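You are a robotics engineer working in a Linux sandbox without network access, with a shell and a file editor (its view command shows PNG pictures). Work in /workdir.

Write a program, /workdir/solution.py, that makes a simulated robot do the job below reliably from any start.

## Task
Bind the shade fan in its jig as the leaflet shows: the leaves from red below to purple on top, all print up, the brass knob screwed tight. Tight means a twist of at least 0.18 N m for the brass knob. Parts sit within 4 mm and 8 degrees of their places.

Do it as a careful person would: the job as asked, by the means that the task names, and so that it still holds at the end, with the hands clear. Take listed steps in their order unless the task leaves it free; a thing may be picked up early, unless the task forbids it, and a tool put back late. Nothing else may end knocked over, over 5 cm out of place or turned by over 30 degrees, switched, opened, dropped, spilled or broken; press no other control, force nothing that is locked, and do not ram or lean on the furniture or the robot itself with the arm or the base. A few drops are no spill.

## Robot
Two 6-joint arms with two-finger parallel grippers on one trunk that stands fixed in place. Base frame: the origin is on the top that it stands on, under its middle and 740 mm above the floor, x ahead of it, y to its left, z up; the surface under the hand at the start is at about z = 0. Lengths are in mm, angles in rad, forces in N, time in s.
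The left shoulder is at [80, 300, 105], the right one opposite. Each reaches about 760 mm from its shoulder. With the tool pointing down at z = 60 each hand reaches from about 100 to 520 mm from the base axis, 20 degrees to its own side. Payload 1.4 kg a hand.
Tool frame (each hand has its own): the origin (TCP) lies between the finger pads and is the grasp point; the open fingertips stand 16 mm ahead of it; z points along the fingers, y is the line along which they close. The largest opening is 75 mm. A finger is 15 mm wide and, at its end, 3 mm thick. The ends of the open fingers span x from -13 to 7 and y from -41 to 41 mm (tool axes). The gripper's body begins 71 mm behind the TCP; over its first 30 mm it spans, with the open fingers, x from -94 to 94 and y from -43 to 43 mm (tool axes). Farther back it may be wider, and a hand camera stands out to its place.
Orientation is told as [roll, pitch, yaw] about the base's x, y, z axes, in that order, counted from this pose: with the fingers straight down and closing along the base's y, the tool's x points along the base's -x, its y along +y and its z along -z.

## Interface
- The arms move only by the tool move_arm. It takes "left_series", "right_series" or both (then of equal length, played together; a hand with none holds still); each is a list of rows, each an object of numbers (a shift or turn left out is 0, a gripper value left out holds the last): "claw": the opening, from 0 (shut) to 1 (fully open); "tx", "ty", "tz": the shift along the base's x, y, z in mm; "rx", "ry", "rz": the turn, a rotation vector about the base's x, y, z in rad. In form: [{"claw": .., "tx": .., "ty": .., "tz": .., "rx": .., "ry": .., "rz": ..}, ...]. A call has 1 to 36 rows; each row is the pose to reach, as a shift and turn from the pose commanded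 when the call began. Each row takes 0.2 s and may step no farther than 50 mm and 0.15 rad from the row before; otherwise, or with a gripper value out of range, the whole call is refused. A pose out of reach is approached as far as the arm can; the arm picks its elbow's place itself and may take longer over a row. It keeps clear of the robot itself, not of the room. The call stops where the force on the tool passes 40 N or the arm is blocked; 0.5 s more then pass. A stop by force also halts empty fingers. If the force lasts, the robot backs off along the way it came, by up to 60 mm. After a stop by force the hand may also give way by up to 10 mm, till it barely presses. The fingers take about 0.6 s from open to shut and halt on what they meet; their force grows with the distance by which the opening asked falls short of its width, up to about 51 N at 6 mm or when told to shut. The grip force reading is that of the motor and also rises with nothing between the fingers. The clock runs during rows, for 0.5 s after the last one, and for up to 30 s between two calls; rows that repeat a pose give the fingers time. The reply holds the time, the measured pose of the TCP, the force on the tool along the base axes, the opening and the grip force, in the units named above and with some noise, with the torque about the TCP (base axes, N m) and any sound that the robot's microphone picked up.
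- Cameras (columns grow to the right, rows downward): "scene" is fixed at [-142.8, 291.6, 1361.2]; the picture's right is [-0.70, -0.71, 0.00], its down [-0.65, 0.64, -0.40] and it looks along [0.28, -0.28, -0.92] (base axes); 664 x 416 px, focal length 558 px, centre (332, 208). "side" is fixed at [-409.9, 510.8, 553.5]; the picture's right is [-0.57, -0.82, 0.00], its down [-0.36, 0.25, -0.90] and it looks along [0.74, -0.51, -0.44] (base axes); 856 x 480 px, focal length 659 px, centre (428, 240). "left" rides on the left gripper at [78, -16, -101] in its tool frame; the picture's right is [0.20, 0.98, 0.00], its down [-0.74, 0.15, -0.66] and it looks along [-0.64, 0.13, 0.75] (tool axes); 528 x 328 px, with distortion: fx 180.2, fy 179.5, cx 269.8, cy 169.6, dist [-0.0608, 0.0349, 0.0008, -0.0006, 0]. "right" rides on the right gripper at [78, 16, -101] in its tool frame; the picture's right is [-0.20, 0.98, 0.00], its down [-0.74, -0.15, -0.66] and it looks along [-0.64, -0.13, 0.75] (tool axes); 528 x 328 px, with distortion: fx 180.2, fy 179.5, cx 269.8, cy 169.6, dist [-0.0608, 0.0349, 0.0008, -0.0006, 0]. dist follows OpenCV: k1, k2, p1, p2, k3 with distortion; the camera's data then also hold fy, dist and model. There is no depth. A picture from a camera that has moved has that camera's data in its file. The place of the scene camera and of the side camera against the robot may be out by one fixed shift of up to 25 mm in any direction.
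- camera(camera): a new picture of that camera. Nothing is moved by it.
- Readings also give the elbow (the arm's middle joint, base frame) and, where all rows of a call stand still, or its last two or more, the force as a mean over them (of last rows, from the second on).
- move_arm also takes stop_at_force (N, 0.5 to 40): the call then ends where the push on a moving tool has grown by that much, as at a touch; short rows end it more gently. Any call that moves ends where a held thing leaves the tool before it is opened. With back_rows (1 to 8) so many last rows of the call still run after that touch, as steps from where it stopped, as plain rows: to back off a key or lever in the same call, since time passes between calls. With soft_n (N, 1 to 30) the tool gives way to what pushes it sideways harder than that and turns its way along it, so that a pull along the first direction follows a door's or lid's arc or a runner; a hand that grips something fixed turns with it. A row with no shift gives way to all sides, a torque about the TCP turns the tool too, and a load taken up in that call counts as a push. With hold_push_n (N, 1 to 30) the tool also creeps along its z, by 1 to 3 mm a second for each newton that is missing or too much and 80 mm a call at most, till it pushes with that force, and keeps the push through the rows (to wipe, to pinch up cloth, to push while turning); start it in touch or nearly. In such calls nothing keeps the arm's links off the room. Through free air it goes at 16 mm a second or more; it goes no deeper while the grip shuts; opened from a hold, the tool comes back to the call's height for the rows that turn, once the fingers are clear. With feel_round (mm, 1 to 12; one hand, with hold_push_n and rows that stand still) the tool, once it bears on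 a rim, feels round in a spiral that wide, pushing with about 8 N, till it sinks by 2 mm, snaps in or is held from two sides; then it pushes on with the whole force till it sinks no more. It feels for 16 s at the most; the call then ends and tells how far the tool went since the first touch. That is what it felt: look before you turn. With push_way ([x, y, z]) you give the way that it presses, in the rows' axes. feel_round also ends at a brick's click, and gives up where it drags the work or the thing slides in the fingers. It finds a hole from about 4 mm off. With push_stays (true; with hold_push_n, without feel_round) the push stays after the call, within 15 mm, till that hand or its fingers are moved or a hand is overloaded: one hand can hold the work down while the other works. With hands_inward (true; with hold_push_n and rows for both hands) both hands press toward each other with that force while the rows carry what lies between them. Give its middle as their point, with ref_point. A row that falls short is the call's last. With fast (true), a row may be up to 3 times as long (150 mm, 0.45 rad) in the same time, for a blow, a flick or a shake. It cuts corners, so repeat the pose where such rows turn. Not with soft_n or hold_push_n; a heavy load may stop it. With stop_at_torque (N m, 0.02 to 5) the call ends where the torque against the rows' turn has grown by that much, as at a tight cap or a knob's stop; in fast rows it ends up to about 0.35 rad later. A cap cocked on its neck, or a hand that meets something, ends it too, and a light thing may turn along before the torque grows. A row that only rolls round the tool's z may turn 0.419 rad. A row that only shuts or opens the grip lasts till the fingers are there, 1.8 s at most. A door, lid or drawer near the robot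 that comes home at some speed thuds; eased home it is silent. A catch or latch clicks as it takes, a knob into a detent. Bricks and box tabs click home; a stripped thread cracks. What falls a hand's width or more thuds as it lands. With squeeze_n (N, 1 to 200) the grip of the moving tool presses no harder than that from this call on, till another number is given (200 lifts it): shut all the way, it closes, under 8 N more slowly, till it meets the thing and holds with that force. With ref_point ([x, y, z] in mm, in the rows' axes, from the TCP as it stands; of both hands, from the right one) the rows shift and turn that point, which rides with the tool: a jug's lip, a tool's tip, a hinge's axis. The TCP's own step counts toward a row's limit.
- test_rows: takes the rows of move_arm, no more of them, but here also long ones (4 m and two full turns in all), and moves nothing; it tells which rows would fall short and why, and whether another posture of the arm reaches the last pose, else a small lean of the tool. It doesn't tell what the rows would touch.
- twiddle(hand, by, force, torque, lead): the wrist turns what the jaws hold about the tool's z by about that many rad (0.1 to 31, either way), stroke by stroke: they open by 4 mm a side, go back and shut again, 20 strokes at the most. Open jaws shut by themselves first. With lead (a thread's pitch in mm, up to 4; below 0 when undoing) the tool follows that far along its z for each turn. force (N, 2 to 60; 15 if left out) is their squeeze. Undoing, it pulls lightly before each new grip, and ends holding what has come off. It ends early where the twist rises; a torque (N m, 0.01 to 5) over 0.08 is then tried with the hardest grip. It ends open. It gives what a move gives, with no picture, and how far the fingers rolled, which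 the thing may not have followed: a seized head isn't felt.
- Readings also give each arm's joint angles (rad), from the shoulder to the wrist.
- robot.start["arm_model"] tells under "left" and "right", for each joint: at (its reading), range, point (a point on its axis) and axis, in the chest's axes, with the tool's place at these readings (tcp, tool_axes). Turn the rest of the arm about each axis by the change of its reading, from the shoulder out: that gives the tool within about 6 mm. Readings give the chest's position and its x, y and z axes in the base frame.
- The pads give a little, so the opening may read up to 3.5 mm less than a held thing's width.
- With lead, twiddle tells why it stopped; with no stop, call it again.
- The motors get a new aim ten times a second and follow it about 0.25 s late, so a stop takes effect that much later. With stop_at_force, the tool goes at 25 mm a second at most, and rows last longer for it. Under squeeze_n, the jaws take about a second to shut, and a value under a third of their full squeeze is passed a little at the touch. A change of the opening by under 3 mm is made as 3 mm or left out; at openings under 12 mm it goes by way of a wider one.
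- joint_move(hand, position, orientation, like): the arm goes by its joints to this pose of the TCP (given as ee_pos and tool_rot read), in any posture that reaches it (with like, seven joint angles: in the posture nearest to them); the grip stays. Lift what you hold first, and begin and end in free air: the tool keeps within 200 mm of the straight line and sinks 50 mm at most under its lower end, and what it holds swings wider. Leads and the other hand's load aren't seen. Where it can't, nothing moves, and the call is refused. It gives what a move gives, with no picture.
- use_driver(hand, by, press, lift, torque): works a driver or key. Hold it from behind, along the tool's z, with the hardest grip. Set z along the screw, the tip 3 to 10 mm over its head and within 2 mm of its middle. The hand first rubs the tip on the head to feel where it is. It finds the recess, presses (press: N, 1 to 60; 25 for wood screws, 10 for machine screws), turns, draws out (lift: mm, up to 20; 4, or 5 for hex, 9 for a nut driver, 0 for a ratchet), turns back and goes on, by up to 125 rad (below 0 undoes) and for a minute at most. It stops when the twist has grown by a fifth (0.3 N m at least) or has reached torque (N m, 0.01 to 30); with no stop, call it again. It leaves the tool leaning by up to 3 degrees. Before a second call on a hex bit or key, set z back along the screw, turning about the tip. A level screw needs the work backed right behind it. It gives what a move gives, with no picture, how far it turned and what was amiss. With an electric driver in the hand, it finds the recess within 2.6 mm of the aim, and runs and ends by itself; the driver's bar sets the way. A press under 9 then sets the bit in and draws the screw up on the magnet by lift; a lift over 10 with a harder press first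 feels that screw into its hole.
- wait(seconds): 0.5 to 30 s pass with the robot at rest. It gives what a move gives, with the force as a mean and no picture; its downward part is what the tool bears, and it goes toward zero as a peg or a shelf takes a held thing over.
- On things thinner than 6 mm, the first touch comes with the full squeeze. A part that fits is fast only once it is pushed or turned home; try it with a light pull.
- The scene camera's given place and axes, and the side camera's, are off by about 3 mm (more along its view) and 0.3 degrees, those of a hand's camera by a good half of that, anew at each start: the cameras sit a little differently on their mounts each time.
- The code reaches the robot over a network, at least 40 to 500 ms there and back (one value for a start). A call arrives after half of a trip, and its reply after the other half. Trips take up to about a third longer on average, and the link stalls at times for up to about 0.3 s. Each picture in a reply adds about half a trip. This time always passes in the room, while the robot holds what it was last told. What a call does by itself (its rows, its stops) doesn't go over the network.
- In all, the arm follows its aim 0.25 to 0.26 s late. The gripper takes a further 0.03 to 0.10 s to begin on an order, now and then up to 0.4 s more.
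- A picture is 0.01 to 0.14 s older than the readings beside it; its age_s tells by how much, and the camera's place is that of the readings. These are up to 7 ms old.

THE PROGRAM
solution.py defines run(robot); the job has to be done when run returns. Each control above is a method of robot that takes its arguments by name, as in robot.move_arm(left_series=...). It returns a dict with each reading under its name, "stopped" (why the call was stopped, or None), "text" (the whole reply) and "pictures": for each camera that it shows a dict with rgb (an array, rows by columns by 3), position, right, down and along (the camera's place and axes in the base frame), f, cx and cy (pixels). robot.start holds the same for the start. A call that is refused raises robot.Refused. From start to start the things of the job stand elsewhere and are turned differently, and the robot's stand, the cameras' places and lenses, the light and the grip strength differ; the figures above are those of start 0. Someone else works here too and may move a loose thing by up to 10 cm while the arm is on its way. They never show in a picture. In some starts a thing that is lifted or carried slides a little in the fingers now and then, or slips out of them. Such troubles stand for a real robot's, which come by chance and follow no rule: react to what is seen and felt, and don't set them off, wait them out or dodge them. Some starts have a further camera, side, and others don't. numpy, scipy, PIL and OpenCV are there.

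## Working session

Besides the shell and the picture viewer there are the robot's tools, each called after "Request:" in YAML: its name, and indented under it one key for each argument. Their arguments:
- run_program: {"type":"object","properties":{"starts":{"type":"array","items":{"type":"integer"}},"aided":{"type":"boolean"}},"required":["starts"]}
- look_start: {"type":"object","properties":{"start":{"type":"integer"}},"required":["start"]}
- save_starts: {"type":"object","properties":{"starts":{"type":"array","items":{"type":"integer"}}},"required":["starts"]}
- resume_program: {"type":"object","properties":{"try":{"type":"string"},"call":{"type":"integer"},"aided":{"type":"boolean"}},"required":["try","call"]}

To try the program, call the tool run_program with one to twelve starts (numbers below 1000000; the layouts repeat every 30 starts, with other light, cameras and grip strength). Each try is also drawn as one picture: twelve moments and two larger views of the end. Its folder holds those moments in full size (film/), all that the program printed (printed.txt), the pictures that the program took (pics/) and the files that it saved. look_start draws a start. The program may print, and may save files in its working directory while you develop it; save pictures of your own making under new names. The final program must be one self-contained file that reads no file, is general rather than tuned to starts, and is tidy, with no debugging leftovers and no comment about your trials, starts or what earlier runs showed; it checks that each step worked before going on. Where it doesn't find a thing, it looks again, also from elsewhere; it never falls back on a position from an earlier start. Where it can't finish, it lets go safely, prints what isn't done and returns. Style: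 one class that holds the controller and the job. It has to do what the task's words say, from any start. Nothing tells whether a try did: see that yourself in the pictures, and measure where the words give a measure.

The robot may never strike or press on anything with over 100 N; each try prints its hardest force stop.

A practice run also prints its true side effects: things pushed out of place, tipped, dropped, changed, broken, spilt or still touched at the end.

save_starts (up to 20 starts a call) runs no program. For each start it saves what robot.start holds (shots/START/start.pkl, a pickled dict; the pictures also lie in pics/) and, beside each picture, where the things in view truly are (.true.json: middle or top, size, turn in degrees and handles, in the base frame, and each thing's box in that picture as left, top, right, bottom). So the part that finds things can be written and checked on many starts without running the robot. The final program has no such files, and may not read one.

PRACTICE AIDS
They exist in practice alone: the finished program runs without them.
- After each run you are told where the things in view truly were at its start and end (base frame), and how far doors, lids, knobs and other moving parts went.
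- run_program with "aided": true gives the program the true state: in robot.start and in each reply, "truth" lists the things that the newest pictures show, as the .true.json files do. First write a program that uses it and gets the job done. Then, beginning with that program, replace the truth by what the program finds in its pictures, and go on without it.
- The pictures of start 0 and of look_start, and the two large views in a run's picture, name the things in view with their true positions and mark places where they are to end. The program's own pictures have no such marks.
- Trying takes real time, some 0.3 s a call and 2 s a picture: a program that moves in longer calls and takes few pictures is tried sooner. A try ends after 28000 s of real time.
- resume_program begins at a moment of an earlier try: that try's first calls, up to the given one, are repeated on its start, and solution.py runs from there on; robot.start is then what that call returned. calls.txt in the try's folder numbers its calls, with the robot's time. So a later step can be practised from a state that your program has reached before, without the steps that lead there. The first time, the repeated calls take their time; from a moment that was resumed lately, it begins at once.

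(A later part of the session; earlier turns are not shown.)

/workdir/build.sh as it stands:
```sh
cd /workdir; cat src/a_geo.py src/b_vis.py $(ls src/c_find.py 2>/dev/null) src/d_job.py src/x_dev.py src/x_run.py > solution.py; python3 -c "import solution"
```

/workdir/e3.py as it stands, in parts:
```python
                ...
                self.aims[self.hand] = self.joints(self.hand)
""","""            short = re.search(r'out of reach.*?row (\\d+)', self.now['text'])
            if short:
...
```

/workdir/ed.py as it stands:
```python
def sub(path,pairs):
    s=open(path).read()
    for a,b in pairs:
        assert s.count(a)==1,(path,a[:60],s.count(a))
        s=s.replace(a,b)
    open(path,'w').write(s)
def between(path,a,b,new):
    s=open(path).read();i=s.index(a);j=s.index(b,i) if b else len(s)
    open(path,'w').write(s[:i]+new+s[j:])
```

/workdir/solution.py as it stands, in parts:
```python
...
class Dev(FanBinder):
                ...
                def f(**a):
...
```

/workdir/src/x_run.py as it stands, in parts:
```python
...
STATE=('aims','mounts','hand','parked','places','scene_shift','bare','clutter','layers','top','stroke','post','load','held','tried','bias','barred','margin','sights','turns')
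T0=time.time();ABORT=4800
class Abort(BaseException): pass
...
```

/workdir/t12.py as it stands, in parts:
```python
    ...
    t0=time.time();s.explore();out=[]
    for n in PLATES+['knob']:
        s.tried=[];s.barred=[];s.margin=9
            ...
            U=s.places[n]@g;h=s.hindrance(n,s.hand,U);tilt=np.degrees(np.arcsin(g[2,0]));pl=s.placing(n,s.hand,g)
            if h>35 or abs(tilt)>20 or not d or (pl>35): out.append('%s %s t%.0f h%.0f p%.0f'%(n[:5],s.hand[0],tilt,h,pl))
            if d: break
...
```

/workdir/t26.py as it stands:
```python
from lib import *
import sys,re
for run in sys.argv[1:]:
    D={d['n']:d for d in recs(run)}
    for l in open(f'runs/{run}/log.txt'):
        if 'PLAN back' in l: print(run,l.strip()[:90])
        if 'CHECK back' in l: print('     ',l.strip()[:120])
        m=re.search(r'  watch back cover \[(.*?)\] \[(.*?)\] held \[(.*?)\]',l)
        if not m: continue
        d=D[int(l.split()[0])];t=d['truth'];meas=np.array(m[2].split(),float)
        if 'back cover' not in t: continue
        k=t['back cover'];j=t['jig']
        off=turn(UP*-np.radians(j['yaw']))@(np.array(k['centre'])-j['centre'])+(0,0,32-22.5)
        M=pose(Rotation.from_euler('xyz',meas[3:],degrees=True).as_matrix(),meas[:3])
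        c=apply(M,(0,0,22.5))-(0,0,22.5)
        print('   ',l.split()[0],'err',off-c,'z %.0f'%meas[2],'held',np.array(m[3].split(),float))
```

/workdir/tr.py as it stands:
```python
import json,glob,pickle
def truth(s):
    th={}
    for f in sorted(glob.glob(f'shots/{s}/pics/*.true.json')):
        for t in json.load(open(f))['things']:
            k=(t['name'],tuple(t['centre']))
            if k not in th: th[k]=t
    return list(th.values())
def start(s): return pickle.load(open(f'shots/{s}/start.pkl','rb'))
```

```bash
cd /workdir && sed -e "s/for n in PLATES+\['knob'\]:/for n in PLATES[:1]:/" -e "s/if h>35 or abs(tilt)>20 or not d or (pl>35): out.append('%s %s t%.0f h%.0f p%.0f'%(n\[:5\],s.hand\[0\],tilt,h,pl))/out.append('%s y%.0f t%.0f h%.0f p%.0f'%(s.hand[0],six(g)[5],tilt,h,pl))/" t12.py > t29.py && python3 t29.py $(seq 0 29) | tr '\n' '|'; python3 t26.py 016_start5 016_start9 018_start15 | cut -c1-120
```

```text
0 0s r y-0 t-10 h18 p8|1 0s r y-0 t-10 h11 p9|2 0s r y-0 t0 h15 p11|3 0s r y-0 t0 h14 p11|4 0s r y-0 t-10 h24 p9|5 0s r y-60 t0 h10 p13|6 0s r y-0 t0 h7 p16|7 0s r y15 t0 h6 p11|8 0s r y-0 t0 h9 p11|9 0s l y-75 t0 h28 p13|10 0s r y15 t0 h10 p11|11 0s r y60 t10 h9 p10|12 0s r y-0 t0 h13 p15|13 0s l y-0 t0 h8 p11|14 0s r y-0 t0 h6 p11|15 0s l y135 t0 h11 p20|16 0s r y-0 t-10 h9 p14|17 0s r y-0 t-10 h7 p9|18 0s r y45 t0 h8 p13|19 0s r y-0 t0 h7 p11|20 0s r y15 t0 h7 p11|21 0s l y-0 t0 h7 p20|22 0s r y15 t0 h6 p11|23 0s r y-0 t0 h10 p11|24 0s l y-0 t0 h7 p11|25 0s r y15 t0 h7 p15|26 0s r y-15 t0 h12 p11|27 0s r y15 t0 h8 p15|28 0s r y-0 t0 h5 p14|29 0s l y-0 t0 h7 p11|016_start5 14 33 PLAN back cover right [ -64.4    0.    37.   180.     0.  -105. ] True
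    32 err [-2.1 -3.6  2.7] z 78 held [ -62.3   -2.9   38.1  178.5    0.3 -104. ]
    34 err [-1.9 -3.9  3.2] z 70 held [ -62.1   -3.1   38.6  178.3    0.4 -103.9]
    36 err [-0.6 -3.5  3.8] z 41 held [ -61.9   -3.4   38.4  178.2    0.6 -104.4]
      41 77 CHECK back cover [ 0.7  1.3 19.2 -1.8 -0.2  0.8] TRUE [305.0, -169.0, 44.0] -89.0 tilt 0 z [22.0, 67.0]
016_start9 35 33 PLAN back cover left [-63.7  -1.2  36.9 180.  -10.  120. ] True
016_start9 76 57 PLAN back cover left [ -63.7    1.2   36.9 -180.   -10.  -120. ] True
    94 err [-1.1 -1.1  0.8] z 84 held [ -63.9    0.1   35.3  179.1  -10.5 -119.6]
    96 err [-1.2 -1.2  1. ] z 72 held [ -64.     0.4   34.7  179.3  -10.6 -119.7]
    98 err [ 0.  -1.5  2.1] z 40 held [ -63.9    0.    35.4  179.1  -10.5 -120.3]
    100 err [-0.7 -1.1  1. ] z 42 held [ -63.9    0.6   34.8  179.4  -10.9 -120.5]
      105 97 CHECK back cover [ 1.7  0.4 21.3 -0.1  0.4 -0.4] TRUE [255.0, 444.0, 44.0] 20.0 tilt 0 z [22.0, 67.0]
018_start15 10 34 PLAN back cover left [-61.8   4.5  35.1 180.   40.   60. ] False
018_start15 33 69 PLAN back cover left [-64.4   0.   37.  180.    0.  -45. ] True
    54 err [1.4 1.2 0.6] z 84 held [-63.   -0.6  34.  179.9  -1.4 -46.1]
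    56 err [1.9 1.  0.3] z 73 held [-63.   -0.7  34.2 179.9  -1.3 -46. ]
    58 err [ 0.7 -0.3  1.3] z 41 held [-63.1  -0.7  34.1 179.9  -1.3 -46.3]
    60 err [ 1.4 -0.1  1.5] z 42 held [-63.1  -0.7  34.  180.   -1.3 -46.6]
      65 129 CHECK back cover [-1.1  0.4 21.2  0.6  0.2  0.6] TRUE [232.0, 377.0, 44.0] -3.0 tilt 0 z [22.0, 67.0]
```

```bash
cd /workdir && grep -a "LOCATED back\|TOOK back" runs/01[68]*/log.txt | cut -c1-170; python3 - <<'E'
from tr import *
print([(k,t['centre'][2],t['tilt']) for k in range(30) for t in truth(k) if t['name']=='back cover'])
E
```

```text
runs/016_start0/log.txt:9 34 LOCATED back cover right [448.5 -84.1  14.2  -5.3   1.3 -95.3] TRUE [452.0, -86.0, 36.0] -94.0 tilt 0 z [14.0, 59.0]
runs/016_start0/log.txt:25 55 TOOK back cover 4.40 [ 0.8 -2.5  2.4  0.6 -0.5  1.3]
runs/016_start15/log.txt:9 38 LOCATED back cover left [433.2 479.7   7.9  29.6  -4.   96.1] TRUE [448.0, 468.0, 30.0] 98.0 tilt 29 z [0.0, 60.0]
runs/016_start15/log.txt:20 52 TOOK back cover 4.50 [ 1.5 -0.1  1.4  0.3  2.2  1.1]
runs/016_start15/log.txt:31 73 LOCATED back cover left [226.3  59.8  -0.   -3.5   2.2 133.5] TRUE [210.0, 65.0, 22.0] 136.0 tilt 0 z [0.0, 45.0]
runs/016_start15/log.txt:49 106 TOOK back cover 4.50 [ 2.4 -0.2  2.3 -0.   0.2  1.1]
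runs/016_start29/log.txt:9 33 LOCATED back cover left [435.3 380.1  12.8  -3.4  -0.5 -65.9] TRUE [436.0, 377.0, 36.0] -68.0 tilt 0 z [14.0, 59.0]
runs/016_start29/log.txt:25 50 TOOK back cover 4.40 [-0.7  1.3  0.8 -0.  -0.4  0.3]
runs/016_start5/log.txt:9 33 LOCATED back cover right [ 183.2 -129.4    0.2   -0.5    0.8   55.6] TRUE [182.0, -127.0, 22.0] 53.0 tilt 0 z [0.0, 45.0]
runs/016_start5/log.txt:28 57 TOOK back cover 4.60 [ 0.6 -2.5  0.9 -0.8 -0.1 -0.7]
runs/016_start7/log.txt:9 37 LOCATED back cover right [ 356.  -134.1   10.4  -31.5   -0.3   80.4] TRUE [350.0, -130.0, 30.0] 86.0 tilt 33 z [0.0, 61.0]
runs/016_start7/log.txt:26 72 TOOK back cover 4.40 [ 1.   0.2  2.6  0.8 -1.8  3.4]
runs/016_start9/log.txt:9 33 LOCATED back cover left [244.8 285.1  -2.6   2.4  -0.8  -6.8] TRUE [246.0, 294.0, 22.0] -7.0 tilt 0 z [0.0, 45.0]
runs/016_start9/log.txt:51 57 LOCATED back cover left [244.3 284.5  -3.5   2.2  -1.   -6.7] TRUE [246.0, 294.0, 22.0] -7.0 tilt 0 z [0.0, 45.0]
runs/016_start9/log.txt:90 80 TOOK back cover 4.40 [ 0.9 -0.6  1.4 -0.9  0.6 -0.5]
runs/018_start1/log.txt:21 56 LOCATED back cover right [444.  -93.2   4.7  -3.8   4.2 -64. ] TRUE [445.0, -90.0, 32.0] -66.0 tilt 7 z [0.0, 63.0]
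runs/018_start1/log.txt:37 73 TOOK back cover 4.40 [0.2 1.4 0.9 0.4 0.  1.1]
runs/018_start1/log.txt:67 106 LOCATED back cover right [ 300.1 -140.8   42.   -14.7   -8.4  -88.4] TRUE [305.0, -134.0, 51.0] -91.0 tilt 5 z [22.0, 80.0]
runs/018_start15/log.txt:9 34 LOCATED back cover left [433.2 478.9   7.6  29.7  -4.   96. ] TRUE [448.0, 468.0, 30.0] 98.0 tilt 29 z [0.0, 60.0]
runs/018_start15/log.txt:20 49 TOOK back cover 4.50 [ 1.3 -0.2  1.7 -0.2  2.1  0.5]
runs/018_start15/log.txt:31 69 LOCATED back cover left [231.1  60.6   0.3  -3.7   2.1 134.8] TRUE [215.0, 66.0, 22.0] 137.0 tilt 0 z [0.0, 45.0]
runs/018_start15/log.txt:49 102 TOOK back cover 4.50 [ 2.4 -0.6  2.  -0.3  0.6  0.9]
runs/018_start2/log.txt:9 36 LOCATED back cover right [ 457.6 -217.1    1.2  -26.7   -0.7  -92.1] TRUE [475.0, -215.0, 29.0] -93.0 tilt 21 z [0.0, 57.0]
runs/018_start2/log.txt:26 64 TOOK back cover 4.60 [ 3.1  0.3 -2.2  1.5  0.1  2. ]
runs/018_start2/log.txt:62 141 LOCATED back cover right [ 409.3 -612.9   -5.5   -8.8   -1.4 -135.4] TRUE [410.0, -631.0, 22.0] -136.0 tilt 0 z [0.0, 45.0]
runs/018_start2/log.txt:79 171 TOOK back cover 4.40 [ 4.3  0.2 -1.3  1.1 -0.8  0.8]
runs/018_start2/log.txt:92 193 LOCATED back cover right [ 436.1 -499.3    0.   -25.8    2.4  -74.9] TRUE [447.0, -512.0, 28.0] -75.0 tilt 21 z [0.0, 57.0]
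runs/018_start2/log.txt:109 223 TOOK back cover 4.80 [ 1.7 -1.1 -2.1  0.2 -0.3  0.6]
runs/018_start2/log.txt:137 280 LOCATED back cover right [ 291.3 -615.1    2.4   -8.5   -4.4 -168.3] TRUE [288.0, -638.0, 22.0] -168.0 tilt 0 z [0.0, 45.0]
runs/018_start2/log.txt:153 311 TOOK back cover 4.40 [ 2.8 -1.2  4.4  0.   0.6  1.7]
runs/018_start3/log.txt:10 33 LOCATED back cover right [ 441.2 -240.8    7.7  -25.3   -2.1 -114.9] TRUE [448.0, -237.0, 29.0] -112.0 tilt 25 z [0.0, 59.0]
runs/018_start3/log.txt:26 57 TOOK back cover 4.50 [ 3.6  2.2  1.  -0.1  0.6 -0.1]
runs/018_start4/log.txt:9 34 LOCATED back cover right [441.7 -90.7   8.9 -19.5  -4.2 -98. ] TRUE [451.0, -87.0, 35.0] -100.0 tilt 18 z [0.0, 70.0]
runs/018_start4/log.txt:25 56 TOOK back cover 4.40 [ 4.1  0.8  0.9 -0.4  0.8  0.3]
runs/018_start4/log.txt:59 117 LOCATED back cover right [ 125.2 -559.8   -0.8   -5.5   -2.5 -178.7] TRUE [121.0, -566.0, 22.0] -178.0 tilt 0 z [0.0, 45.0]
runs/018_start4/log.txt:75 144 TOOK back cover 4.40 [ 2.4 -0.3  6.3 -0.4  0.5 -0.2]
runs/018_start6/log.txt:9 36 LOCATED back cover right [ 472.9 -162.6   -3.7    4.7   -0.7   96.4] TRUE [466.0, -165.0, 22.0] 89.0 tilt 0 z [0.0, 45.0]
runs/018_start6/log.txt:25 66 TOOK back cover 4.10 [-1.6 -0.3  0.7  0.2 -0.6  0.5]
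[(0, 36.0, 0), (1, 32.0, 7), (2, 29.0, 21), (3, 29.0, 25), (4, 35.0, 18), (5, 22.0, 0), (6, 22.0, 0), (7, 30.0, 33), (8, 36.0, 10), (9, 22.0, 0), (10, 30.0, 30), (11, 22.0, 0), (12, 30.0, 27), (13, 29.0, 23), (14, 22.0, 0), (15, 30.0, 29), (16, 36.0, 0), (17, 36.0, 0), (18, 34.0, 13), (19, 36.0, 0), (20, 36.0, 0), (21, 22.0, 0), (22, 22.0, 0), (23, 35.0, 9), (24, 37.0, 11), (25, 34.0, 8), (26, 28.0, 21), (27, 25.0, 7), (28, 22.0, 0), (29, 36.0, 0)]
```

```bash
cd /workdir && sed -i 's/ABORT=4800/ABORT=5400/' src/x_run.py && sh build.sh && python3 -m pyflakes solution.py 2>&1 | head; sed -n '/def turn_knob/,$p' src/d_job.py | sed -n '60,190p'; sed -n '/def play/,/def move/p' src/d_job.py; grep -a -m1 "out of reach" runs/018_start15/log.txt | head -2
```

```text
python3.13: No module named pyflakes
    def twist(self):
        return self.now[self.hand + '_moment'][2]

    def tighten(self, route, enough):
        """Turns slowly till the twist rises, then on in small steps; tells whether it got to be enough."""
        try:
            self.play([a + (b - a) * part for a, b in zip(route, route[1:]) for part in (1 / 3, 2 / 3, 1)][:36],
                      stop_at_torque=.2)
            return False
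        except RuntimeError:
            if 'torque' not in (self.now['stopped'] or ''):
                raise
        if abs(self.joints(self.hand) - route[-1])[5] > .25:
            axis = shift(y=self.bias)
            start = forward(self.arm, self.aims[self.hand]) @ axis
            for angle in np.arange(1, 17) * .02:
                self.play([lean_to_reach(self.arm, start @ level(0, 0, 0, angle) @ inv(axis))] * 3)
                if self.twist() > enough:
                    return True
        return False

    def screw_knob(self):
        """Turns the knob down with a light grip that slips at the end, then tight with a firm one."""
        grip = pose(DOWN) @ shift(0, -self.bias, -16)
        self.survey_stroke(grip)
        tips, gaps, friction, seated = -4, [9], [.05], False
        while self.turns < 110:
            gaps.append(self.knob_gap())
            self.follow_post(.5)
            firm = seated or all(gap < .6 for gap in gaps[-3:]) or self.turns > 42
            self.move(self.route(grip, tips + 3 * (self.turns < 9))[:1], pace=8, settle=True, opening=44)
            self.grip(0, squeeze_n=200 if firm else 12)
            route, idle = self.route(grip, tips), np.clip(np.median(friction), .03, .15)
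            missed = self.opening() - 2 * KNOB_RADIUS
            if abs(missed) > 2.6:
                tips += 2 * np.sign(missed)
                if not -9 < tips < 3:
                    self.turns = 0
                    raise RuntimeError('the fingers miss the knob')
            elif not firm:
                seated = self.turn_knob(route)[1] or self.twist() > idle + .1
                friction += [self.twist()] * int(gaps[-1] > 1.5 and not seated)
            elif self.tighten(route, .29 + idle):
                self.grip(self.narrow('knob'))
                self.go(shift(z=12) @ forward(self.arm, self.aims[self.hand]))
                if self.knob_gap() > 3 and self.turns < 28:
                    raise RuntimeError('the knob jams above the cover')
                return
            steps = self.progress(route)
            self.turns += STRIDE * steps
            self.grip(self.narrow('knob'))
            self.move(self.route(grip, 4)[steps::-1])
        raise LookupError('the knob does not get tight')

    # ------------------------------------------------------------ the whole job

    def fit_in(self, name):
        """One go at a thing; tells whether it is in, or has only been put down within better reach."""
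        view = self.locate(name) if self.turns < CAUGHT else None
        if name == 'knob' and (view is None or self.sits_on_post(view)):
            self.use(max(HANDS, key=lambda hand: len(self.sweep(hand, grip_at((0, 0, 0), 0, 0, 16)))))
            self.screw_knob()
            return True
        self.sights = {hand: T for hand, T in self.sights.items() if norm((T - self.places[name])[:3, 3]) < 45}
        self.sights.setdefault(self.hand, self.places[name])
        grip, direct = self.plan(name)
        if direct:
            self.survey(name, grip)
        self.take(name, grip)
        if not direct or self.placing(name, self.hand, self.held) == np.inf:
            self.put_down()
            return False
        if name == 'knob':
            self.start_knob()
            self.screw_knob()
            return True
        above = self.goal(name, self.hand, grip) @ grip
        self.seat_cover() if name == 'back cover' else self.lay_plate()
        self.places[name] = self.places['jig'] @ shift(z=SEAT + THICK * self.layers)
        self.let_go()
        self.check_plate(name, above)
        del self.places[name]
        self.layers += 1
        return True

    def recover(self):
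        """Gets the hand empty and up in the air."""
        self.top = None
        self.grip(None)
        if self.load and self.opening() < 2.5:
            self.places[self.load] = level(*self.tool(self.hand)[:2, 3], 0, 0)
            self.load = self.held = None
        if self.load:
            self.rise()
            self.put_down()
        else:
            self.grip(min(75, max(34, self.opening() + 14)))
            self.rise()

    def add(self, name):
        self.sights, self.tried, self.barred, self.margin, trouble = {}, [], [], MARGIN, None
        for go in range(1, 21):
            if self.now['clock'] > PATIENCE:
                raise LookupError('it takes too long')
            if go % 5 == 0:
                self.relax()
            try:
                if trouble:
                    self.recover()
                    self.locate('jig')
                trouble = None
                if self.fit_in(name):
                    return
            except (RuntimeError, self.robot.Refused) as error:
                trouble = error
        raise LookupError(trouble or 'the %s cannot be brought to the jig' % name)

    def run(self):
        try:
            self.explore()
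            for name in PLATES + ['knob']:
                self.add(name)
        except (LookupError, RuntimeError, self.robot.Refused) as error:
            print('Not done: %s (%s).' % (', '.join((PLATES + ['knob'])[self.layers:]), error))
        for _ in range(3):
            try:
                self.recover()
                return self.park()
            except (LookupError, RuntimeError, self.robot.Refused) as error:
                print('The hand is not clear yet (%s).' % error)

    def play(self, route, opening=None, **options):
        """Takes the working hand through these joint angles, one row for each."""
        self.parked.discard(self.hand)
        for first in range(0, len(route), 36):
            part = route[first:first + 36]
            self.now = self.robot.move_arm(**self.series(part, opening), **options)
            self.aims[self.hand] = part[-1].copy()
            short = re.search(r'out of reach.*?row (\d+)', self.now['text'])
            if short:
                self.barred.append((self.hand, forward(self.arm, part[int(short.group(1)) - 1]), 20))
            if self.now['stopped'] or short:
                self.aims[self.hand] = self.joints(self.hand)
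                raise RuntimeError('the arm stopped: %s' % (self.now['stopped'] or 'out of reach'))

    def move(self, marks, pace=25, settle=False, **options):
735 981 TEXT move_arm ["left hand out of reach, approached as far as the arm can: row 2 (row 2: the arm would meet the robot's body; short by 5.0 mm and 0.017 rad)"]
```

```bash
cd /workdir && python3 - <<'E'
from ed import *
sub('src/d_job.py',[("re.search(r'out of reach.*?row (\\d+)', self.now['text'])","re.search(r'out of reach\\D*(\\d*)', self.now['text'])"),
("part[int(short.group(1)) - 1]), 20))","part[:int(short.group(1) or 0) or None][-1]), 20))")])
E
sh build.sh && python3 - <<'E'
import ast,builtins
src=open('/workdir/solution.py').read();t=ast.parse(src)
ns={};exec(src,ns)
# undefined self.attributes / global names
cls=[n for n in t.body if isinstance(n,ast.ClassDef) and n.name=='FanBinder'][0]
st={n.attr for n in ast.walk(cls) if isinstance(n,ast.Attribute) and isinstance(n.ctx,ast.Store)}|{f.name for f in cls.body if isinstance(f,ast.FunctionDef)}
print({n.attr for n in ast.walk(cls) if isinstance(n,ast.Attribute) and getattr(n.value,'id','')=='self'}-st)
import symtable
def walk(s):
    for x in s.get_symbols():
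        if x.is_global() and x.is_referenced() and x.get_name() not in ns and not hasattr(builtins,x.get_name()): print('undefined',x.get_name(),s.get_name())
    for c in s.get_children(): walk(c)
walk(symtable.symtable(src,'s','exec'))
E
cp -r src old/src021
```

```text
set()
```

Request:
run_program:
  starts: [1,2,3,6,15,18,26,10,12,13]
  aided: true

```text
start 1: the program ran to its end; ended at 1416 s after 931 calls; force stops 0; side effects: none; picture: runs/021_start1/film.png
truly, at the start (base frame, mm): binding jig middle [305.0, -120.0, 32.0], turned -90.0 degrees; back cover middle [445.0, -90.0, 32.0], turned -66.0 degrees; red shade leaf middle [406.0, 156.0, 16.0], turned -88.0 degrees; orange shade leaf middle [346.0, -410.0, 16.0], turned -107.0 degrees; yellow shade leaf middle [205.0, -365.0, 16.0], turned -106.0 degrees; green shade leaf middle [332.0, 153.0, 16.0], turned -86.0 degrees; teal shade leaf middle [184.0, 146.0, 16.0], turned -85.0 degrees; blue shade leaf middle [275.0, -388.0, 16.0], turned -111.0 degrees; purple shade leaf middle [416.0, -433.0, 16.0], turned -109.0 degrees; front cover middle [258.0, 150.0, 16.0], turned -89.0 degrees; brass knob middle [393.0, -218.0, 7.0], turned 177.0 degrees; leaf rest middle [310.0, -399.0, 7.0], turned -108.0 degrees; tape cuttings box middle [575.0, 335.0, 35.0], turned -90.0 degrees; leaf rest middle [295.0, 151.0, 7.0], turned -87.0 degrees; cover rest middle [412.0, -90.0, 7.0], turned -93.0 degrees; leaflet middle [609.0, -120.0, 133.0], turned -90.0 degrees
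truly, at the end (base frame, mm): binding jig middle [305.0, -120.0, 32.0], turned -90.0 degrees; back cover middle [304.0, -120.0, 44.0], turned -91.0 degrees; red shade leaf middle [305.0, -120.0, 28.0], turned -91.0 degrees; orange shade leaf middle [305.0, -120.0, 32.0], turned -91.0 degrees; yellow shade leaf middle [305.0, -119.0, 36.0], turned -90.0 degrees; green shade leaf middle [305.0, -119.0, 40.0], turned -90.0 degrees; teal shade leaf middle [305.0, -120.0, 44.0], turned -90.0 degrees; blue shade leaf middle [305.0, -119.0, 48.0], turned -90.0 degrees; purple shade leaf middle [305.0, -119.0, 52.0], turned -90.0 degrees; front cover middle [305.0, -119.0, 56.0], turned -90.0 degrees; brass knob middle [305.0, -56.0, 64.0], turned -10.0 degrees; leaf rest middle [310.0, -399.0, 7.0], turned -108.0 degrees
layers 9 wall 2805 cpu 112 ['front cover: the arm stopped: stopped in row 6 (left hand): ', 'front cover: the front cover does not go onto the post', 'put front cover'] 3

start 2: the program ran to its end; ended at 1777 s after 1130 calls; force stops 0; side effects: none; picture: runs/021_start2/film.png
truly, at the start (base frame, mm): binding jig middle [305.0, -220.0, 32.0], turned -90.0 degrees; back cover middle [475.0, -215.0, 29.0], turned -93.0 degrees; red shade leaf middle [432.0, 29.0, 16.0], turned -90.0 degrees; orange shade leaf middle [302.0, -488.0, 16.0], turned -73.0 degrees; yellow shade leaf middle [159.0, -530.0, 16.0], turned -72.0 degrees; green shade leaf middle [358.0, 28.0, 16.0], turned -88.0 degrees; teal shade leaf middle [210.0, 26.0, 16.0], turned -87.0 degrees; blue shade leaf middle [231.0, -509.0, 16.0], turned -77.0 degrees; purple shade leaf middle [373.0, -468.0, 16.0], turned -75.0 degrees; front cover middle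 [284.0, 27.0, 16.0], turned -91.0 degrees; brass knob middle [31.0, -157.0, 7.0], turned 154.0 degrees; leaf rest middle [266.0, -499.0, 7.0], turned -74.0 degrees; tape cuttings box middle [575.0, 235.0, 35.0], turned -90.0 degrees; leaf rest middle [321.0, 27.0, 7.0], turned -89.0 degrees
truly, at the end (base frame, mm): binding jig middle [305.0, -220.0, 32.0], turned -90.0 degrees; back cover middle [305.0, -219.0, 44.0], turned -91.0 degrees; red shade leaf middle [305.0, -220.0, 28.0], turned -91.0 degrees; orange shade leaf middle [305.0, -219.0, 32.0], turned -91.0 degrees; yellow shade leaf middle [305.0, -219.0, 36.0], turned -91.0 degrees; green shade leaf middle [305.0, -219.0, 40.0], turned -91.0 degrees; teal shade leaf middle [305.0, -219.0, 44.0], turned -91.0 degrees; blue shade leaf middle [305.0, -219.0, 48.0], turned -91.0 degrees; purple shade leaf middle [305.0, -219.0, 52.0], turned -91.0 degrees; front cover middle [305.0, -218.0, 56.0], turned -90.0 degrees; brass knob middle [306.0, -155.0, 64.0], turned -129.0 degrees; leaf rest middle [266.0, -499.0, 7.0], turned -74.0 degrees
layers 9 wall 3041 cpu 106 ['put back cover', 'knob: the knob is out of reach', 'knob: the arm stopped: out of reach', 'put knob', 'knob: the knob is out of reach', 'knob: the arm stopped: out of reach', 'knob: the arm stopped: out of reach'] 8

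start 3: the program ran to its end; ended at 185 s after 158 calls; force stops 0; side effects: fan back is still touched; picture: runs/021_start3/film.png
truly, at the start (base frame, mm): binding jig middle [229.0, -180.0, 32.0], turned 159.0 degrees; back cover middle [448.0, -237.0, 29.0], turned -112.0 degrees; red shade leaf middle [415.0, 33.0, 16.0], turned -83.0 degrees; orange shade leaf middle [349.0, -389.0, 16.0], turned -93.0 degrees; yellow shade leaf middle [202.0, -378.0, 16.0], turned -92.0 degrees; green shade leaf middle [342.0, 23.0, 16.0], turned -81.0 degrees; teal shade leaf middle [195.0, 3.0, 16.0], turned -80.0 degrees; blue shade leaf middle [275.0, -383.0, 16.0], turned -97.0 degrees; purple shade leaf middle [423.0, -395.0, 16.0], turned -95.0 degrees; front cover middle [268.0, 13.0, 16.0], turned -84.0 degrees; brass knob middle [256.0, -560.0, 7.0], turned 151.0 degrees; leaf rest middle [312.0, -386.0, 7.0], turned -94.0 degrees; cover rest middle [414.0, -158.0, 7.0], turned -94.0 degrees; tape cuttings box middle [575.0, 235.0, 35.0], turned -90.0 degrees; leaflet middle [619.0, -212.0, 133.0], turned -90.0 degrees; leaf rest middle [305.0, 18.0, 7.0], turned -82.0 degrees
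truly, at the end (base frame, mm): binding jig middle [229.0, -180.0, 32.0], turned 159.0 degrees; back cover middle [340.0, -600.0, 123.0], turned -133.0 degrees; red shade leaf middle [415.0, 33.0, 16.0], turned -83.0 degrees; orange shade leaf middle [349.0, -389.0, 16.0], turned -93.0 degrees; yellow shade leaf middle [202.0, -378.0, 16.0], turned -92.0 degrees; green shade leaf middle [342.0, 23.0, 16.0], turned -81.0 degrees; teal shade leaf middle [195.0, 3.0, 16.0], turned -80.0 degrees; blue shade leaf middle [275.0, -383.0, 16.0], turned -97.0 degrees; purple shade leaf middle [423.0, -395.0, 16.0], turned -95.0 degrees; front cover middle [268.0, 13.0, 16.0], turned -84.0 degrees; brass knob middle [256.0, -560.0, 7.0], turned 151.0 degrees; leaf rest middle [312.0, -386.0, 7.0], turned -94.0 degrees; dye lot cards box middle [615.0, -565.0, 30.0], turned -90.0 degrees; leaflet middle [619.0, -212.0, 133.0], turned -90.0 degrees; teal t-shirt middle [429.0, -950.0, 2.0], its own corners (two of the hem, then the upper outer ends) [[660.0, -1117.0, 2.0], [660.0, -784.0, 2.0], [314.0, -698.0, 3.0], [314.0, -1202.0, 3.0]], the middle of its top edge [226.0, -950.0, 2.0], 100% lying open; cover rest middle [414.0, -158.0, 7.0], turned -94.0 degrees
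Not done: back cover, red, orange, yellow, green, teal, blue, purple, front cover, knob (the back cover lies askew in the fingers).
The hand is not clear yet (the back cover lies askew in the fingers).
The hand is not clear yet (the back cover lies askew in the fingers).
The hand is not clear yet (the back cover lies askew in the fingers).
layers 0 wall 424 cpu 68 ['back cover: the back cover lies askew in the fingers'] 1

start 6: the program ran to its end; ended at 2760 s after 1574 calls; force stops 0; side effects: none; picture: runs/021_start6/film.png
truly, at the start (base frame, mm): binding jig middle [305.0, -120.0, 32.0], turned -90.0 degrees; back cover middle [466.0, -165.0, 22.0], turned 89.0 degrees; red shade leaf middle [373.0, 107.0, 16.0], turned -93.0 degrees; orange shade leaf middle [341.0, -393.0, 16.0], turned -71.0 degrees; yellow shade leaf middle [200.0, -438.0, 16.0], turned -70.0 degrees; green shade leaf middle [299.0, 110.0, 16.0], turned -91.0 degrees; teal shade leaf middle [151.0, 115.0, 16.0], turned -90.0 degrees; blue shade leaf middle [271.0, -416.0, 16.0], turned -75.0 degrees; purple shade leaf middle [412.0, -370.0, 16.0], turned -73.0 degrees; front cover middle [225.0, 113.0, 16.0], turned -94.0 degrees; brass knob middle [103.0, -100.0, 7.0], turned -116.0 degrees; leaf rest middle [306.0, -404.0, 7.0], turned -72.0 degrees; tape cuttings box middle [575.0, 335.0, 35.0], turned -90.0 degrees; cover rest middle [410.0, -120.0, 7.0], turned -90.0 degrees; leaf rest middle [262.0, 111.0, 7.0], turned -92.0 degrees; leaflet middle [614.0, -123.0, 133.0], turned -88.0 degrees
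truly, at the end (base frame, mm): binding jig middle [305.0, -120.0, 32.0], turned -90.0 degrees; back cover middle [100.0, -162.0, 21.0], turned -54.0 degrees; red shade leaf middle [89.0, -170.0, 21.0], turned -53.0 degrees; orange shade leaf middle [92.0, -167.0, 21.0], turned -53.0 degrees; yellow shade leaf middle [95.0, -165.0, 21.0], turned -53.0 degrees; green shade leaf middle [99.0, -162.0, 21.0], turned -53.0 degrees; teal shade leaf middle [102.0, -160.0, 21.0], turned -53.0 degrees; blue shade leaf middle [105.0, -157.0, 21.0], turned -53.0 degrees; purple shade leaf middle [109.0, -155.0, 21.0], turned -53.0 degrees; front cover middle [112.0, -153.0, 21.0], turned -53.0 degrees; brass knob middle [83.0, -96.0, 20.0], turned -53.0 degrees; leaf rest middle [306.0, -404.0, 7.0], turned -72.0 degrees
Not done: knob (the knob is not where it was).
layers 9 wall 4585 cpu 148 ['put orange', 'knob: the arm stopped: stopped in row 3 (right hand): th', 'knob: the knob does not go onto the post', 'put knob', 'knob: the knob is not where it was', 'knob: the fingers missed the knob', 'knob: the knob is not where it was'] 20

start 15: the program ran to its end; ended at 1453 s after 988 calls; force stops 0; side effects: none; picture: runs/021_start15/film.png
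truly, at the start (base frame, mm): binding jig middle [233.0, 377.0, 32.0], turned -4.0 degrees; back cover middle [448.0, 468.0, 30.0], turned 98.0 degrees; red shade leaf middle [397.0, 657.0, 16.0], turned -86.0 degrees; orange shade leaf middle [314.0, 202.0, 16.0], turned -99.0 degrees; yellow shade leaf middle [168.0, 229.0, 16.0], turned -98.0 degrees; green shade leaf middle [323.0, 651.0, 16.0], turned -84.0 degrees; teal shade leaf middle [176.0, 637.0, 16.0], turned -83.0 degrees; blue shade leaf middle [241.0, 216.0, 16.0], turned -103.0 degrees; purple shade leaf middle [386.0, 189.0, 16.0], turned -101.0 degrees; front cover middle [249.0, 644.0, 16.0], turned -87.0 degrees; brass knob middle [205.0, 498.0, 7.0], turned -115.0 degrees; teal t-shirt middle [429.0, -350.0, 2.0], its own corners (two of the hem, then the upper outer ends) [[660.0, -517.0, 2.0], [660.0, -184.0, 2.0], [314.0, -98.0, 3.0], [314.0, -602.0, 3.0]], the middle of its top edge [226.0, -350.0, 2.0], 100% lying open; leaf rest middle [286.0, 647.0, 7.0], turned -85.0 degrees; cover rest middle [403.0, 401.0, 7.0], turned -94.0 degrees; dye lot cards box middle [615.0, 35.0, 30.0], turned -90.0 degrees; leaf rest middle [277.0, 209.0, 7.0], turned -100.0 degrees
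truly, at the end (base frame, mm): binding jig middle [233.0, 377.0, 32.0], turned -4.0 degrees; back cover middle [233.0, 377.0, 44.0], turned -5.0 degrees; red shade leaf middle [233.0, 377.0, 28.0], turned -4.0 degrees; orange shade leaf middle [233.0, 377.0, 32.0], turned -4.0 degrees; yellow shade leaf middle [233.0, 378.0, 36.0], turned -4.0 degrees; green shade leaf middle [233.0, 377.0, 40.0], turned -4.0 degrees; teal shade leaf middle [233.0, 378.0, 44.0], turned -4.0 degrees; blue shade leaf middle [233.0, 378.0, 48.0], turned -4.0 degrees; purple shade leaf middle [233.0, 377.0, 52.0], turned -4.0 degrees; front cover middle [233.0, 378.0, 56.0], turned -4.0 degrees; brass knob middle [170.0, 382.0, 64.0], turned 0.0 degrees; leaf rest middle [286.0, 647.0, 7.0], turned -85.0 degrees; cover rest middle [402.0, 401.0, 7.0], turned -94.0 degrees; leaf rest middle [277.0, 209.0, 7.0], turned -100.0 degrees
layers 9 wall 2809 cpu 110 ['put back cover', 'put red', 'put green', 'put teal', 'put front cover', 'front cover: the front cover does not lie right', 'knob: the arm stopped: out of reach'] 8

start 18: the program ran to its end; ended at 1155 s after 765 calls; force stops 0; side effects: none; picture: runs/021_start18/film.png
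truly, at the start (base frame, mm): binding jig middle [305.0, -120.0, 32.0], turned -90.0 degrees; back cover middle [446.0, -50.0, 34.0], turned 67.0 degrees; red shade leaf middle [407.0, 130.0, 16.0], turned -99.0 degrees; orange shade leaf middle [364.0, -387.0, 16.0], turned -88.0 degrees; yellow shade leaf middle [216.0, -390.0, 16.0], turned -87.0 degrees; green shade leaf middle [334.0, 141.0, 16.0], turned -97.0 degrees; teal shade leaf middle [188.0, 163.0, 16.0], turned -96.0 degrees; blue shade leaf middle [290.0, -389.0, 16.0], turned -92.0 degrees; purple shade leaf middle [438.0, -385.0, 16.0], turned -90.0 degrees; front cover middle [261.0, 152.0, 16.0], turned -100.0 degrees; brass knob middle [119.0, -224.0, 7.0], turned -79.0 degrees; leaf rest middle [327.0, -388.0, 7.0], turned -89.0 degrees; tape cuttings box middle [575.0, 335.0, 35.0], turned -90.0 degrees; leaf rest middle [297.0, 146.0, 7.0], turned -98.0 degrees; cover rest middle [407.0, -73.0, 7.0], turned -88.0 degrees; leaflet middle [609.0, -120.0, 133.0], turned -90.0 degrees
truly, at the end (base frame, mm): binding jig middle [305.0, -120.0, 32.0], turned -90.0 degrees; back cover middle [305.0, -119.0, 44.0], turned -91.0 degrees; red shade leaf middle [305.0, -119.0, 28.0], turned -91.0 degrees; orange shade leaf middle [305.0, -119.0, 32.0], turned -91.0 degrees; yellow shade leaf middle [305.0, -119.0, 36.0], turned -91.0 degrees; green shade leaf middle [306.0, -119.0, 40.0], turned -91.0 degrees; teal shade leaf middle [306.0, -118.0, 44.0], turned -91.0 degrees; blue shade leaf middle [306.0, -118.0, 48.0], turned -91.0 degrees; purple shade leaf middle [305.0, -118.0, 52.0], turned -90.0 degrees; front cover middle [306.0, -119.0, 56.0], turned -91.0 degrees; brass knob middle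 [306.0, -55.0, 64.0], turned 54.0 degrees; leaf rest middle [327.0, -388.0, 7.0], turned -89.0 degrees
layers 9 wall 2101 cpu 84 ['knob: the knob cannot be taken like this'] 1

start 26: the program ran to its end; ended at 1413 s after 985 calls; force stops 1, the hardest at 49 N; side effects: none; picture: runs/021_start26/film.png
truly, at the start (base frame, mm): binding jig middle [200.0, -122.0, 32.0], turned -55.0 degrees; back cover middle [400.0, -261.0, 28.0], turned -168.0 degrees; red shade leaf middle [378.0, 94.0, 16.0], turned -112.0 degrees; orange shade leaf middle [332.0, -402.0, 16.0], turned -84.0 degrees; yellow shade leaf middle [184.0, -414.0, 16.0], turned -83.0 degrees; green shade leaf middle [308.0, 121.0, 16.0], turned -110.0 degrees; teal shade leaf middle [170.0, 173.0, 16.0], turned -109.0 degrees; blue shade leaf middle [258.0, -408.0, 16.0], turned -88.0 degrees; purple shade leaf middle [406.0, -396.0, 16.0], turned -86.0 degrees; front cover middle [239.0, 147.0, 16.0], turned -113.0 degrees; brass knob middle [60.0, -166.0, 7.0], turned -180.0 degrees; cover rest middle [382.0, -180.0, 7.0], turned -70.0 degrees; leaf rest middle [295.0, -405.0, 7.0], turned -85.0 degrees; tape cuttings box middle [575.0, 335.0, 35.0], turned -90.0 degrees; leaf rest middle [274.0, 134.0, 7.0], turned -111.0 degrees; leaflet middle [614.0, -136.0, 133.0], turned -91.0 degrees
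truly, at the end (base frame, mm): binding jig middle [200.0, -122.0, 32.0], turned -56.0 degrees; back cover middle [199.0, -121.0, 44.0], turned -57.0 degrees; red shade leaf middle [199.0, -121.0, 28.0], turned -56.0 degrees; orange shade leaf middle [199.0, -121.0, 32.0], turned -56.0 degrees; yellow shade leaf middle [199.0, -122.0, 36.0], turned -56.0 degrees; green shade leaf middle [199.0, -121.0, 40.0], turned -56.0 degrees; teal shade leaf middle [199.0, -121.0, 44.0], turned -56.0 degrees; blue shade leaf middle [199.0, -122.0, 48.0], turned -56.0 degrees; purple shade leaf middle [199.0, -122.0, 52.0], turned -56.0 degrees; front cover middle [199.0, -122.0, 56.0], turned -56.0 degrees; brass knob middle [164.0, -68.0, 64.0], turned 85.0 degrees; leaf rest middle [295.0, -405.0, 7.0], turned -85.0 degrees
layers 9 wall 2571 cpu 97 ['knob: the jig is not where it was', 'knob: the knob is not on the post', 'knob: the knob is not on the post', 'knob: the knob is not on the post', 'knob: the knob is not on the post', 'knob: the jig is not where it was', 'knob: the fingers missed the knob'] 8

start 10: the program ran to its end; ended at 1424 s after 816 calls; force stops 0; side effects: none; picture: runs/021_start10/film.png
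truly, at the start (base frame, mm): binding jig middle [248.0, -133.0, 32.0], turned -80.0 degrees; back cover middle [378.0, -131.0, 30.0], turned 76.0 degrees; red shade leaf middle [384.0, 94.0, 16.0], turned -109.0 degrees; orange shade leaf middle [387.0, -384.0, 16.0], turned -69.0 degrees; yellow shade leaf middle [247.0, -434.0, 16.0], turned -68.0 degrees; green shade leaf middle [313.0, 116.0, 16.0], turned -107.0 degrees; teal shade leaf middle [172.0, 161.0, 16.0], turned -106.0 degrees; blue shade leaf middle [317.0, -409.0, 16.0], turned -73.0 degrees; purple shade leaf middle [456.0, -359.0, 16.0], turned -71.0 degrees; front cover middle [243.0, 138.0, 16.0], turned -110.0 degrees; brass knob middle [100.0, -133.0, 7.0], turned -164.0 degrees; leaf rest middle [352.0, -396.0, 7.0], turned -70.0 degrees; tape cuttings box middle [575.0, 335.0, 35.0], turned -90.0 degrees; cover rest middle [429.0, -118.0, 7.0], turned -108.0 degrees; leaf rest middle [278.0, 127.0, 7.0], turned -108.0 degrees; dye lot cards box middle [615.0, -465.0, 30.0], turned -90.0 degrees
truly, at the end (base frame, mm): binding jig middle [248.0, -133.0, 32.0], turned -80.0 degrees; back cover middle [247.0, -133.0, 44.0], turned -81.0 degrees; red shade leaf middle [249.0, -134.0, 28.0], turned -81.0 degrees; orange shade leaf middle [248.0, -134.0, 32.0], turned -81.0 degrees; yellow shade leaf middle [248.0, -134.0, 36.0], turned -81.0 degrees; green shade leaf middle [248.0, -133.0, 40.0], turned -81.0 degrees; teal shade leaf middle [248.0, -133.0, 44.0], turned -81.0 degrees; blue shade leaf middle [248.0, -133.0, 48.0], turned -80.0 degrees; purple shade leaf middle [247.0, -133.0, 52.0], turned -80.0 degrees; front cover middle [247.0, -133.0, 56.0], turned -80.0 degrees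; brass knob middle [237.0, -70.0, 64.0], turned -79.0 degrees; leaf rest middle [352.0, -396.0, 7.0], turned -70.0 degrees
layers 9 wall 2495 cpu 67 ['back cover: the fingers missed the back cover', 'back cover: the fingers missed the back cover', 'put orange', 'put yellow', 'put blue'] 5

start 12: the program ran to its end; ended at 1495 s after 943 calls; force stops 0; side effects: none; picture: runs/021_start12/film.png
truly, at the start (base frame, mm): binding jig middle [293.0, -134.0, 32.0], turned -99.0 degrees; back cover middle [451.0, -57.0, 30.0], turned 112.0 degrees; red shade leaf middle [361.0, 126.0, 16.0], turned -86.0 degrees; orange shade leaf middle [317.0, -390.0, 16.0], turned -96.0 degrees; yellow shade leaf middle [170.0, -372.0, 16.0], turned -95.0 degrees; green shade leaf middle [287.0, 119.0, 16.0], turned -84.0 degrees; teal shade leaf middle [140.0, 105.0, 16.0], turned -83.0 degrees; blue shade leaf middle [244.0, -381.0, 16.0], turned -100.0 degrees; purple shade leaf middle [390.0, -399.0, 16.0], turned -98.0 degrees; front cover middle [214.0, 112.0, 16.0], turned -87.0 degrees; brass knob middle [194.0, -127.0, 7.0], turned 153.0 degrees; leaf rest middle [280.0, -385.0, 7.0], turned -97.0 degrees; tape cuttings box middle [575.0, 335.0, 35.0], turned -90.0 degrees; cover rest middle [422.0, -126.0, 7.0], turned -78.0 degrees; leaf rest middle [251.0, 116.0, 7.0], turned -85.0 degrees; dye lot cards box middle [615.0, -465.0, 30.0], turned -90.0 degrees
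truly, at the end (base frame, mm): binding jig middle [293.0, -134.0, 32.0], turned -99.0 degrees; back cover middle [292.0, -134.0, 44.0], turned -99.0 degrees; red shade leaf middle [292.0, -134.0, 28.0], turned -99.0 degrees; orange shade leaf middle [293.0, -135.0, 32.0], turned -99.0 degrees; yellow shade leaf middle [293.0, -135.0, 36.0], turned -99.0 degrees; green shade leaf middle [292.0, -135.0, 40.0], turned -99.0 degrees; teal shade leaf middle [292.0, -135.0, 44.0], turned -99.0 degrees; blue shade leaf middle [292.0, -135.0, 48.0], turned -99.0 degrees; purple shade leaf middle [292.0, -135.0, 52.0], turned -99.0 degrees; front cover middle [292.0, -134.0, 56.0], turned -99.0 degrees; brass knob middle [302.0, -71.0, 64.0], turned -102.0 degrees; leaf rest middle [280.0, -385.0, 7.0], turned -97.0 degrees
layers 9 wall 2778 cpu 87 ['back cover: the back cover is not where it was', 'back cover: the back cover is not where it was', 'back cover: the back cover is not where it was', 'back cover: the back cover is not where it was', 'back cover: the back cover is not where it was', 'back cover: the back cover lies askew in the fingers', 'put back cover'] 11

start 13: the program ran to its end; ended at 1046 s after 701 calls; force stops 0; side effects: none; picture: runs/021_start13/film.png
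truly, at the start (base frame, mm): binding jig middle [255.0, 295.0, 32.0], turned 172.0 degrees; back cover middle [454.0, 350.0, 29.0], turned -81.0 degrees; red shade leaf middle [348.0, 483.0, 16.0], turned -83.0 degrees; orange shade leaf middle [381.0, 21.0, 16.0], turned -91.0 degrees; yellow shade leaf middle [234.0, 27.0, 16.0], turned -90.0 degrees; green shade leaf middle [275.0, 473.0, 16.0], turned -81.0 degrees; teal shade leaf middle [128.0, 453.0, 16.0], turned -80.0 degrees; blue shade leaf middle [308.0, 24.0, 16.0], turned -95.0 degrees; purple shade leaf middle [455.0, 18.0, 16.0], turned -93.0 degrees; front cover middle [202.0, 463.0, 16.0], turned -84.0 degrees; brass knob middle [96.0, 136.0, 7.0], turned -103.0 degrees; leaf rest middle [238.0, 468.0, 7.0], turned -82.0 degrees; teal t-shirt middle [429.0, -450.0, 2.0], its own corners (two of the hem, then the upper outer ends) [[660.0, -617.0, 2.0], [660.0, -284.0, 2.0], [314.0, -198.0, 3.0], [314.0, -702.0, 3.0]], the middle of its top edge [226.0, -450.0, 2.0], 100% lying open; dye lot cards box middle [615.0, -65.0, 30.0], turned -90.0 degrees; leaf rest middle [344.0, 23.0, 7.0], turned -92.0 degrees; tape cuttings box middle [575.0, 735.0, 35.0], turned -90.0 degrees
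truly, at the end (base frame, mm): binding jig middle [255.0, 295.0, 32.0], turned 172.0 degrees; back cover middle [255.0, 296.0, 44.0], turned 172.0 degrees; red shade leaf middle [254.0, 295.0, 28.0], turned 172.0 degrees; orange shade leaf middle [254.0, 295.0, 32.0], turned 172.0 degrees; yellow shade leaf middle [254.0, 295.0, 36.0], turned 172.0 degrees; green shade leaf middle [255.0, 295.0, 40.0], turned 172.0 degrees; teal shade leaf middle [254.0, 296.0, 44.0], turned 172.0 degrees; blue shade leaf middle [254.0, 295.0, 48.0], turned 172.0 degrees; purple shade leaf middle [254.0, 295.0, 52.0], turned 172.0 degrees; front cover middle [254.0, 295.0, 56.0], turned 172.0 degrees; brass knob middle [318.0, 286.0, 64.0], turned -20.0 degrees; leaf rest middle [238.0, 468.0, 7.0], turned -82.0 degrees; teal t-shirt middle [429.0, -450.0, 2.0], its own corners (two of the hem, then the upper outer ends) [[660.0, -617.0, 2.0], [660.0, -284.0, 2.0], [314.0, -198.0, 3.0], [314.0, -702.0, 3.0]], the middle of its top edge [226.0, -450.0, 2.0], 100% lying open
layers 9 wall 1899 cpu 91 ['back cover: the back cover lies askew in the fingers', 'put back cover', 'put orange', 'put yellow', 'put blue', 'put purple'] 6
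```

```bash
cd /workdir; for s in 1 2 15 18 26 10 12 13; do echo == $s; grep -a "TROUBLE\|TEXT\|STOPPED" runs/021_start$s/log.txt | grep -av "torque grew\|stops so far" | cut -c1-200; done
```

```text
== 1
436 629 STOPPED move_arm stopped in row 6 (left hand): the held thing left the tool; the commanded pose is now the measured one
436 631 TROUBLE front cover RuntimeError('the arm stopped: stopped in row 6 (left hand): the held thing left the tool; the commanded pose is now the measured one') @ ['take', 'take', 'rise', 'move', '
657 942 TROUBLE front cover RuntimeError('the front cover does not go onto the post') @ ['lay_plate', 'thread', 'thread']
== 2
547 755 TROUBLE knob RuntimeError('the knob is out of reach') @ ['plan', 'plan']
622 906 TEXT move_arm ["left hand out of reach, approached as far as the arm can: row 5 (row 5: the arm would meet the robot's body; short by 4.0 mm and 0.017 rad)"]
622 908 TROUBLE knob RuntimeError('the arm stopped: out of reach') @ ['take', 'take', 'dip', 'dip', 'move', 'play']
780 1019 TROUBLE knob RuntimeError('the knob is out of reach') @ ['plan', 'plan']
850 1166 TEXT move_arm ["left hand out of reach, approached as far as the arm can: row 4 (row 4: the arm would meet the robot's body; short by 7.0 mm and 0.035 rad)"]
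850 1168 TROUBLE knob RuntimeError('the arm stopped: out of reach') @ ['take', 'take', 'poise', 'move', 'play']
872 1225 TEXT move_arm ["left hand out of reach, approached as far as the arm can: row 3 (row 3: the arm would meet the robot's body; short by 3.0 mm and 0.0 rad)"]
872 1227 TROUBLE knob RuntimeError('the arm stopped: out of reach') @ ['take', 'take', 'poise', 'move', 'play']
896 1288 STOPPED move_arm stopped in row 6 (left hand): the held thing left the tool; the commanded pose is now the measured one
896 1290 TROUBLE knob RuntimeError('the arm stopped: stopped in row 6 (left hand): the held thing left the tool; the commanded pose is now the measured one') @ ['take', 'take', 'rise', 'move', 'play']
== 15
512 739 TROUBLE front cover RuntimeError('the front cover does not lie right') @ ['check_plate', 'check_plate']
691 954 TEXT move_arm ["left hand out of reach, approached as far as the arm can: row 3 (row 3: the arm would meet the robot's body; short by 1.0 mm and 0.07 rad)"]
691 956 TROUBLE knob RuntimeError('the arm stopped: out of reach') @ ['screw_knob', 'survey_stroke', 'survey_stroke', 'go', 'move', 'play']
718 980 TEXT move_arm ["left hand out of reach, approached as far as the arm can: row 1 (row 1: the arm would meet the robot's body; short by 5.0 mm and 0.017 rad)"]
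718 981 TROUBLE knob RuntimeError('the arm stopped: out of reach') @ ['screw_knob', 'move', 'play']
== 18
538 740 TROUBLE knob RuntimeError('the knob cannot be taken like this') @ ['take', 'take']
738 1110 STOPPED move_arm stopped in row 10 (right hand): the held thing left the tool; the commanded pose is now the measured one
== 26
573 743 TROUBLE knob RuntimeError('the jig is not where it was') @ ['screw_knob', 'survey_stroke', 'survey_stroke', 'refind']
605 779 TROUBLE knob RuntimeError('the knob is not on the post') @ ['screw_knob', 'knob_gap', 'knob_gap']
638 824 TROUBLE knob RuntimeError('the knob is not on the post') @ ['screw_knob', 'knob_gap', 'knob_gap']
671 870 TROUBLE knob RuntimeError('the knob is not on the post') @ ['screw_knob', 'knob_gap', 'knob_gap']
704 916 TROUBLE knob RuntimeError('the knob is not on the post') @ ['screw_knob', 'knob_gap', 'knob_gap']
731 950 TROUBLE knob RuntimeError('the jig is not where it was') @ ['survey', 'survey', 'survey_stroke', 'survey_stroke', 'refind']
786 1034 TROUBLE knob RuntimeError('the fingers missed the knob') @ ['take', 'take']
829 1078 STOPPED move_arm stopped in row 3 (right hand): the force on the tool passed its limit at 49 N (the readings are from after the stop); the commanded pose is now the measured one
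829 1080 TROUBLE knob RuntimeError('the arm stopped: stopped in row 3 (right hand): the force on the tool passed its limit at 49 N (the readings are from after the stop); the commanded pose is now the
957 1366 STOPPED move_arm stopped in row 21 (left hand): the held thing left the tool; the commanded pose is now the measured one
== 10
25 72 TROUBLE back cover RuntimeError('the fingers missed the back cover') @ ['take', 'take']
49 116 TROUBLE back cover RuntimeError('the fingers missed the back cover') @ ['take', 'take']
787 1372 STOPPED move_arm stopped in row 12 (right hand): the held thing left the tool; the commanded pose is now the measured one
== 12
12 45 TROUBLE back cover RuntimeError('the back cover is not where it was') @ ['take', 'take', 'refind']
24 57 TROUBLE back cover RuntimeError('the back cover is not where it was') @ ['take', 'take', 'refind']
36 69 TROUBLE back cover RuntimeError('the back cover is not where it was') @ ['take', 'take', 'refind']
48 81 TROUBLE back cover RuntimeError('the back cover is not where it was') @ ['take', 'take', 'refind']
62 107 TROUBLE back cover RuntimeError('the back cover is not where it was') @ ['take', 'take', 'refind']
91 182 TROUBLE back cover RuntimeError('the back cover lies askew in the fingers') @ ['put_down', 'put_down', 'find_load']
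144 248 TROUBLE back cover RuntimeError('the back cover does not lie right') @ ['check_plate', 'check_plate']
190 301 TROUBLE back cover RuntimeError('the back cover does not lie right') @ ['check_plate', 'check_plate']
351 521 TEXT move_arm ['the right upper arm leant on something, up to 15 N']
916 1446 STOPPED move_arm stopped in row 15 (right hand): the held thing left the tool; the commanded pose is now the measured one
== 13
25 64 TROUBLE back cover RuntimeError('the back cover lies askew in the fingers') @ ['put_down', 'put_down', 'find_load']
676 1008 STOPPED move_arm stopped in row 16 (left hand): the held thing left the tool; the commanded pose is now the measured one
```

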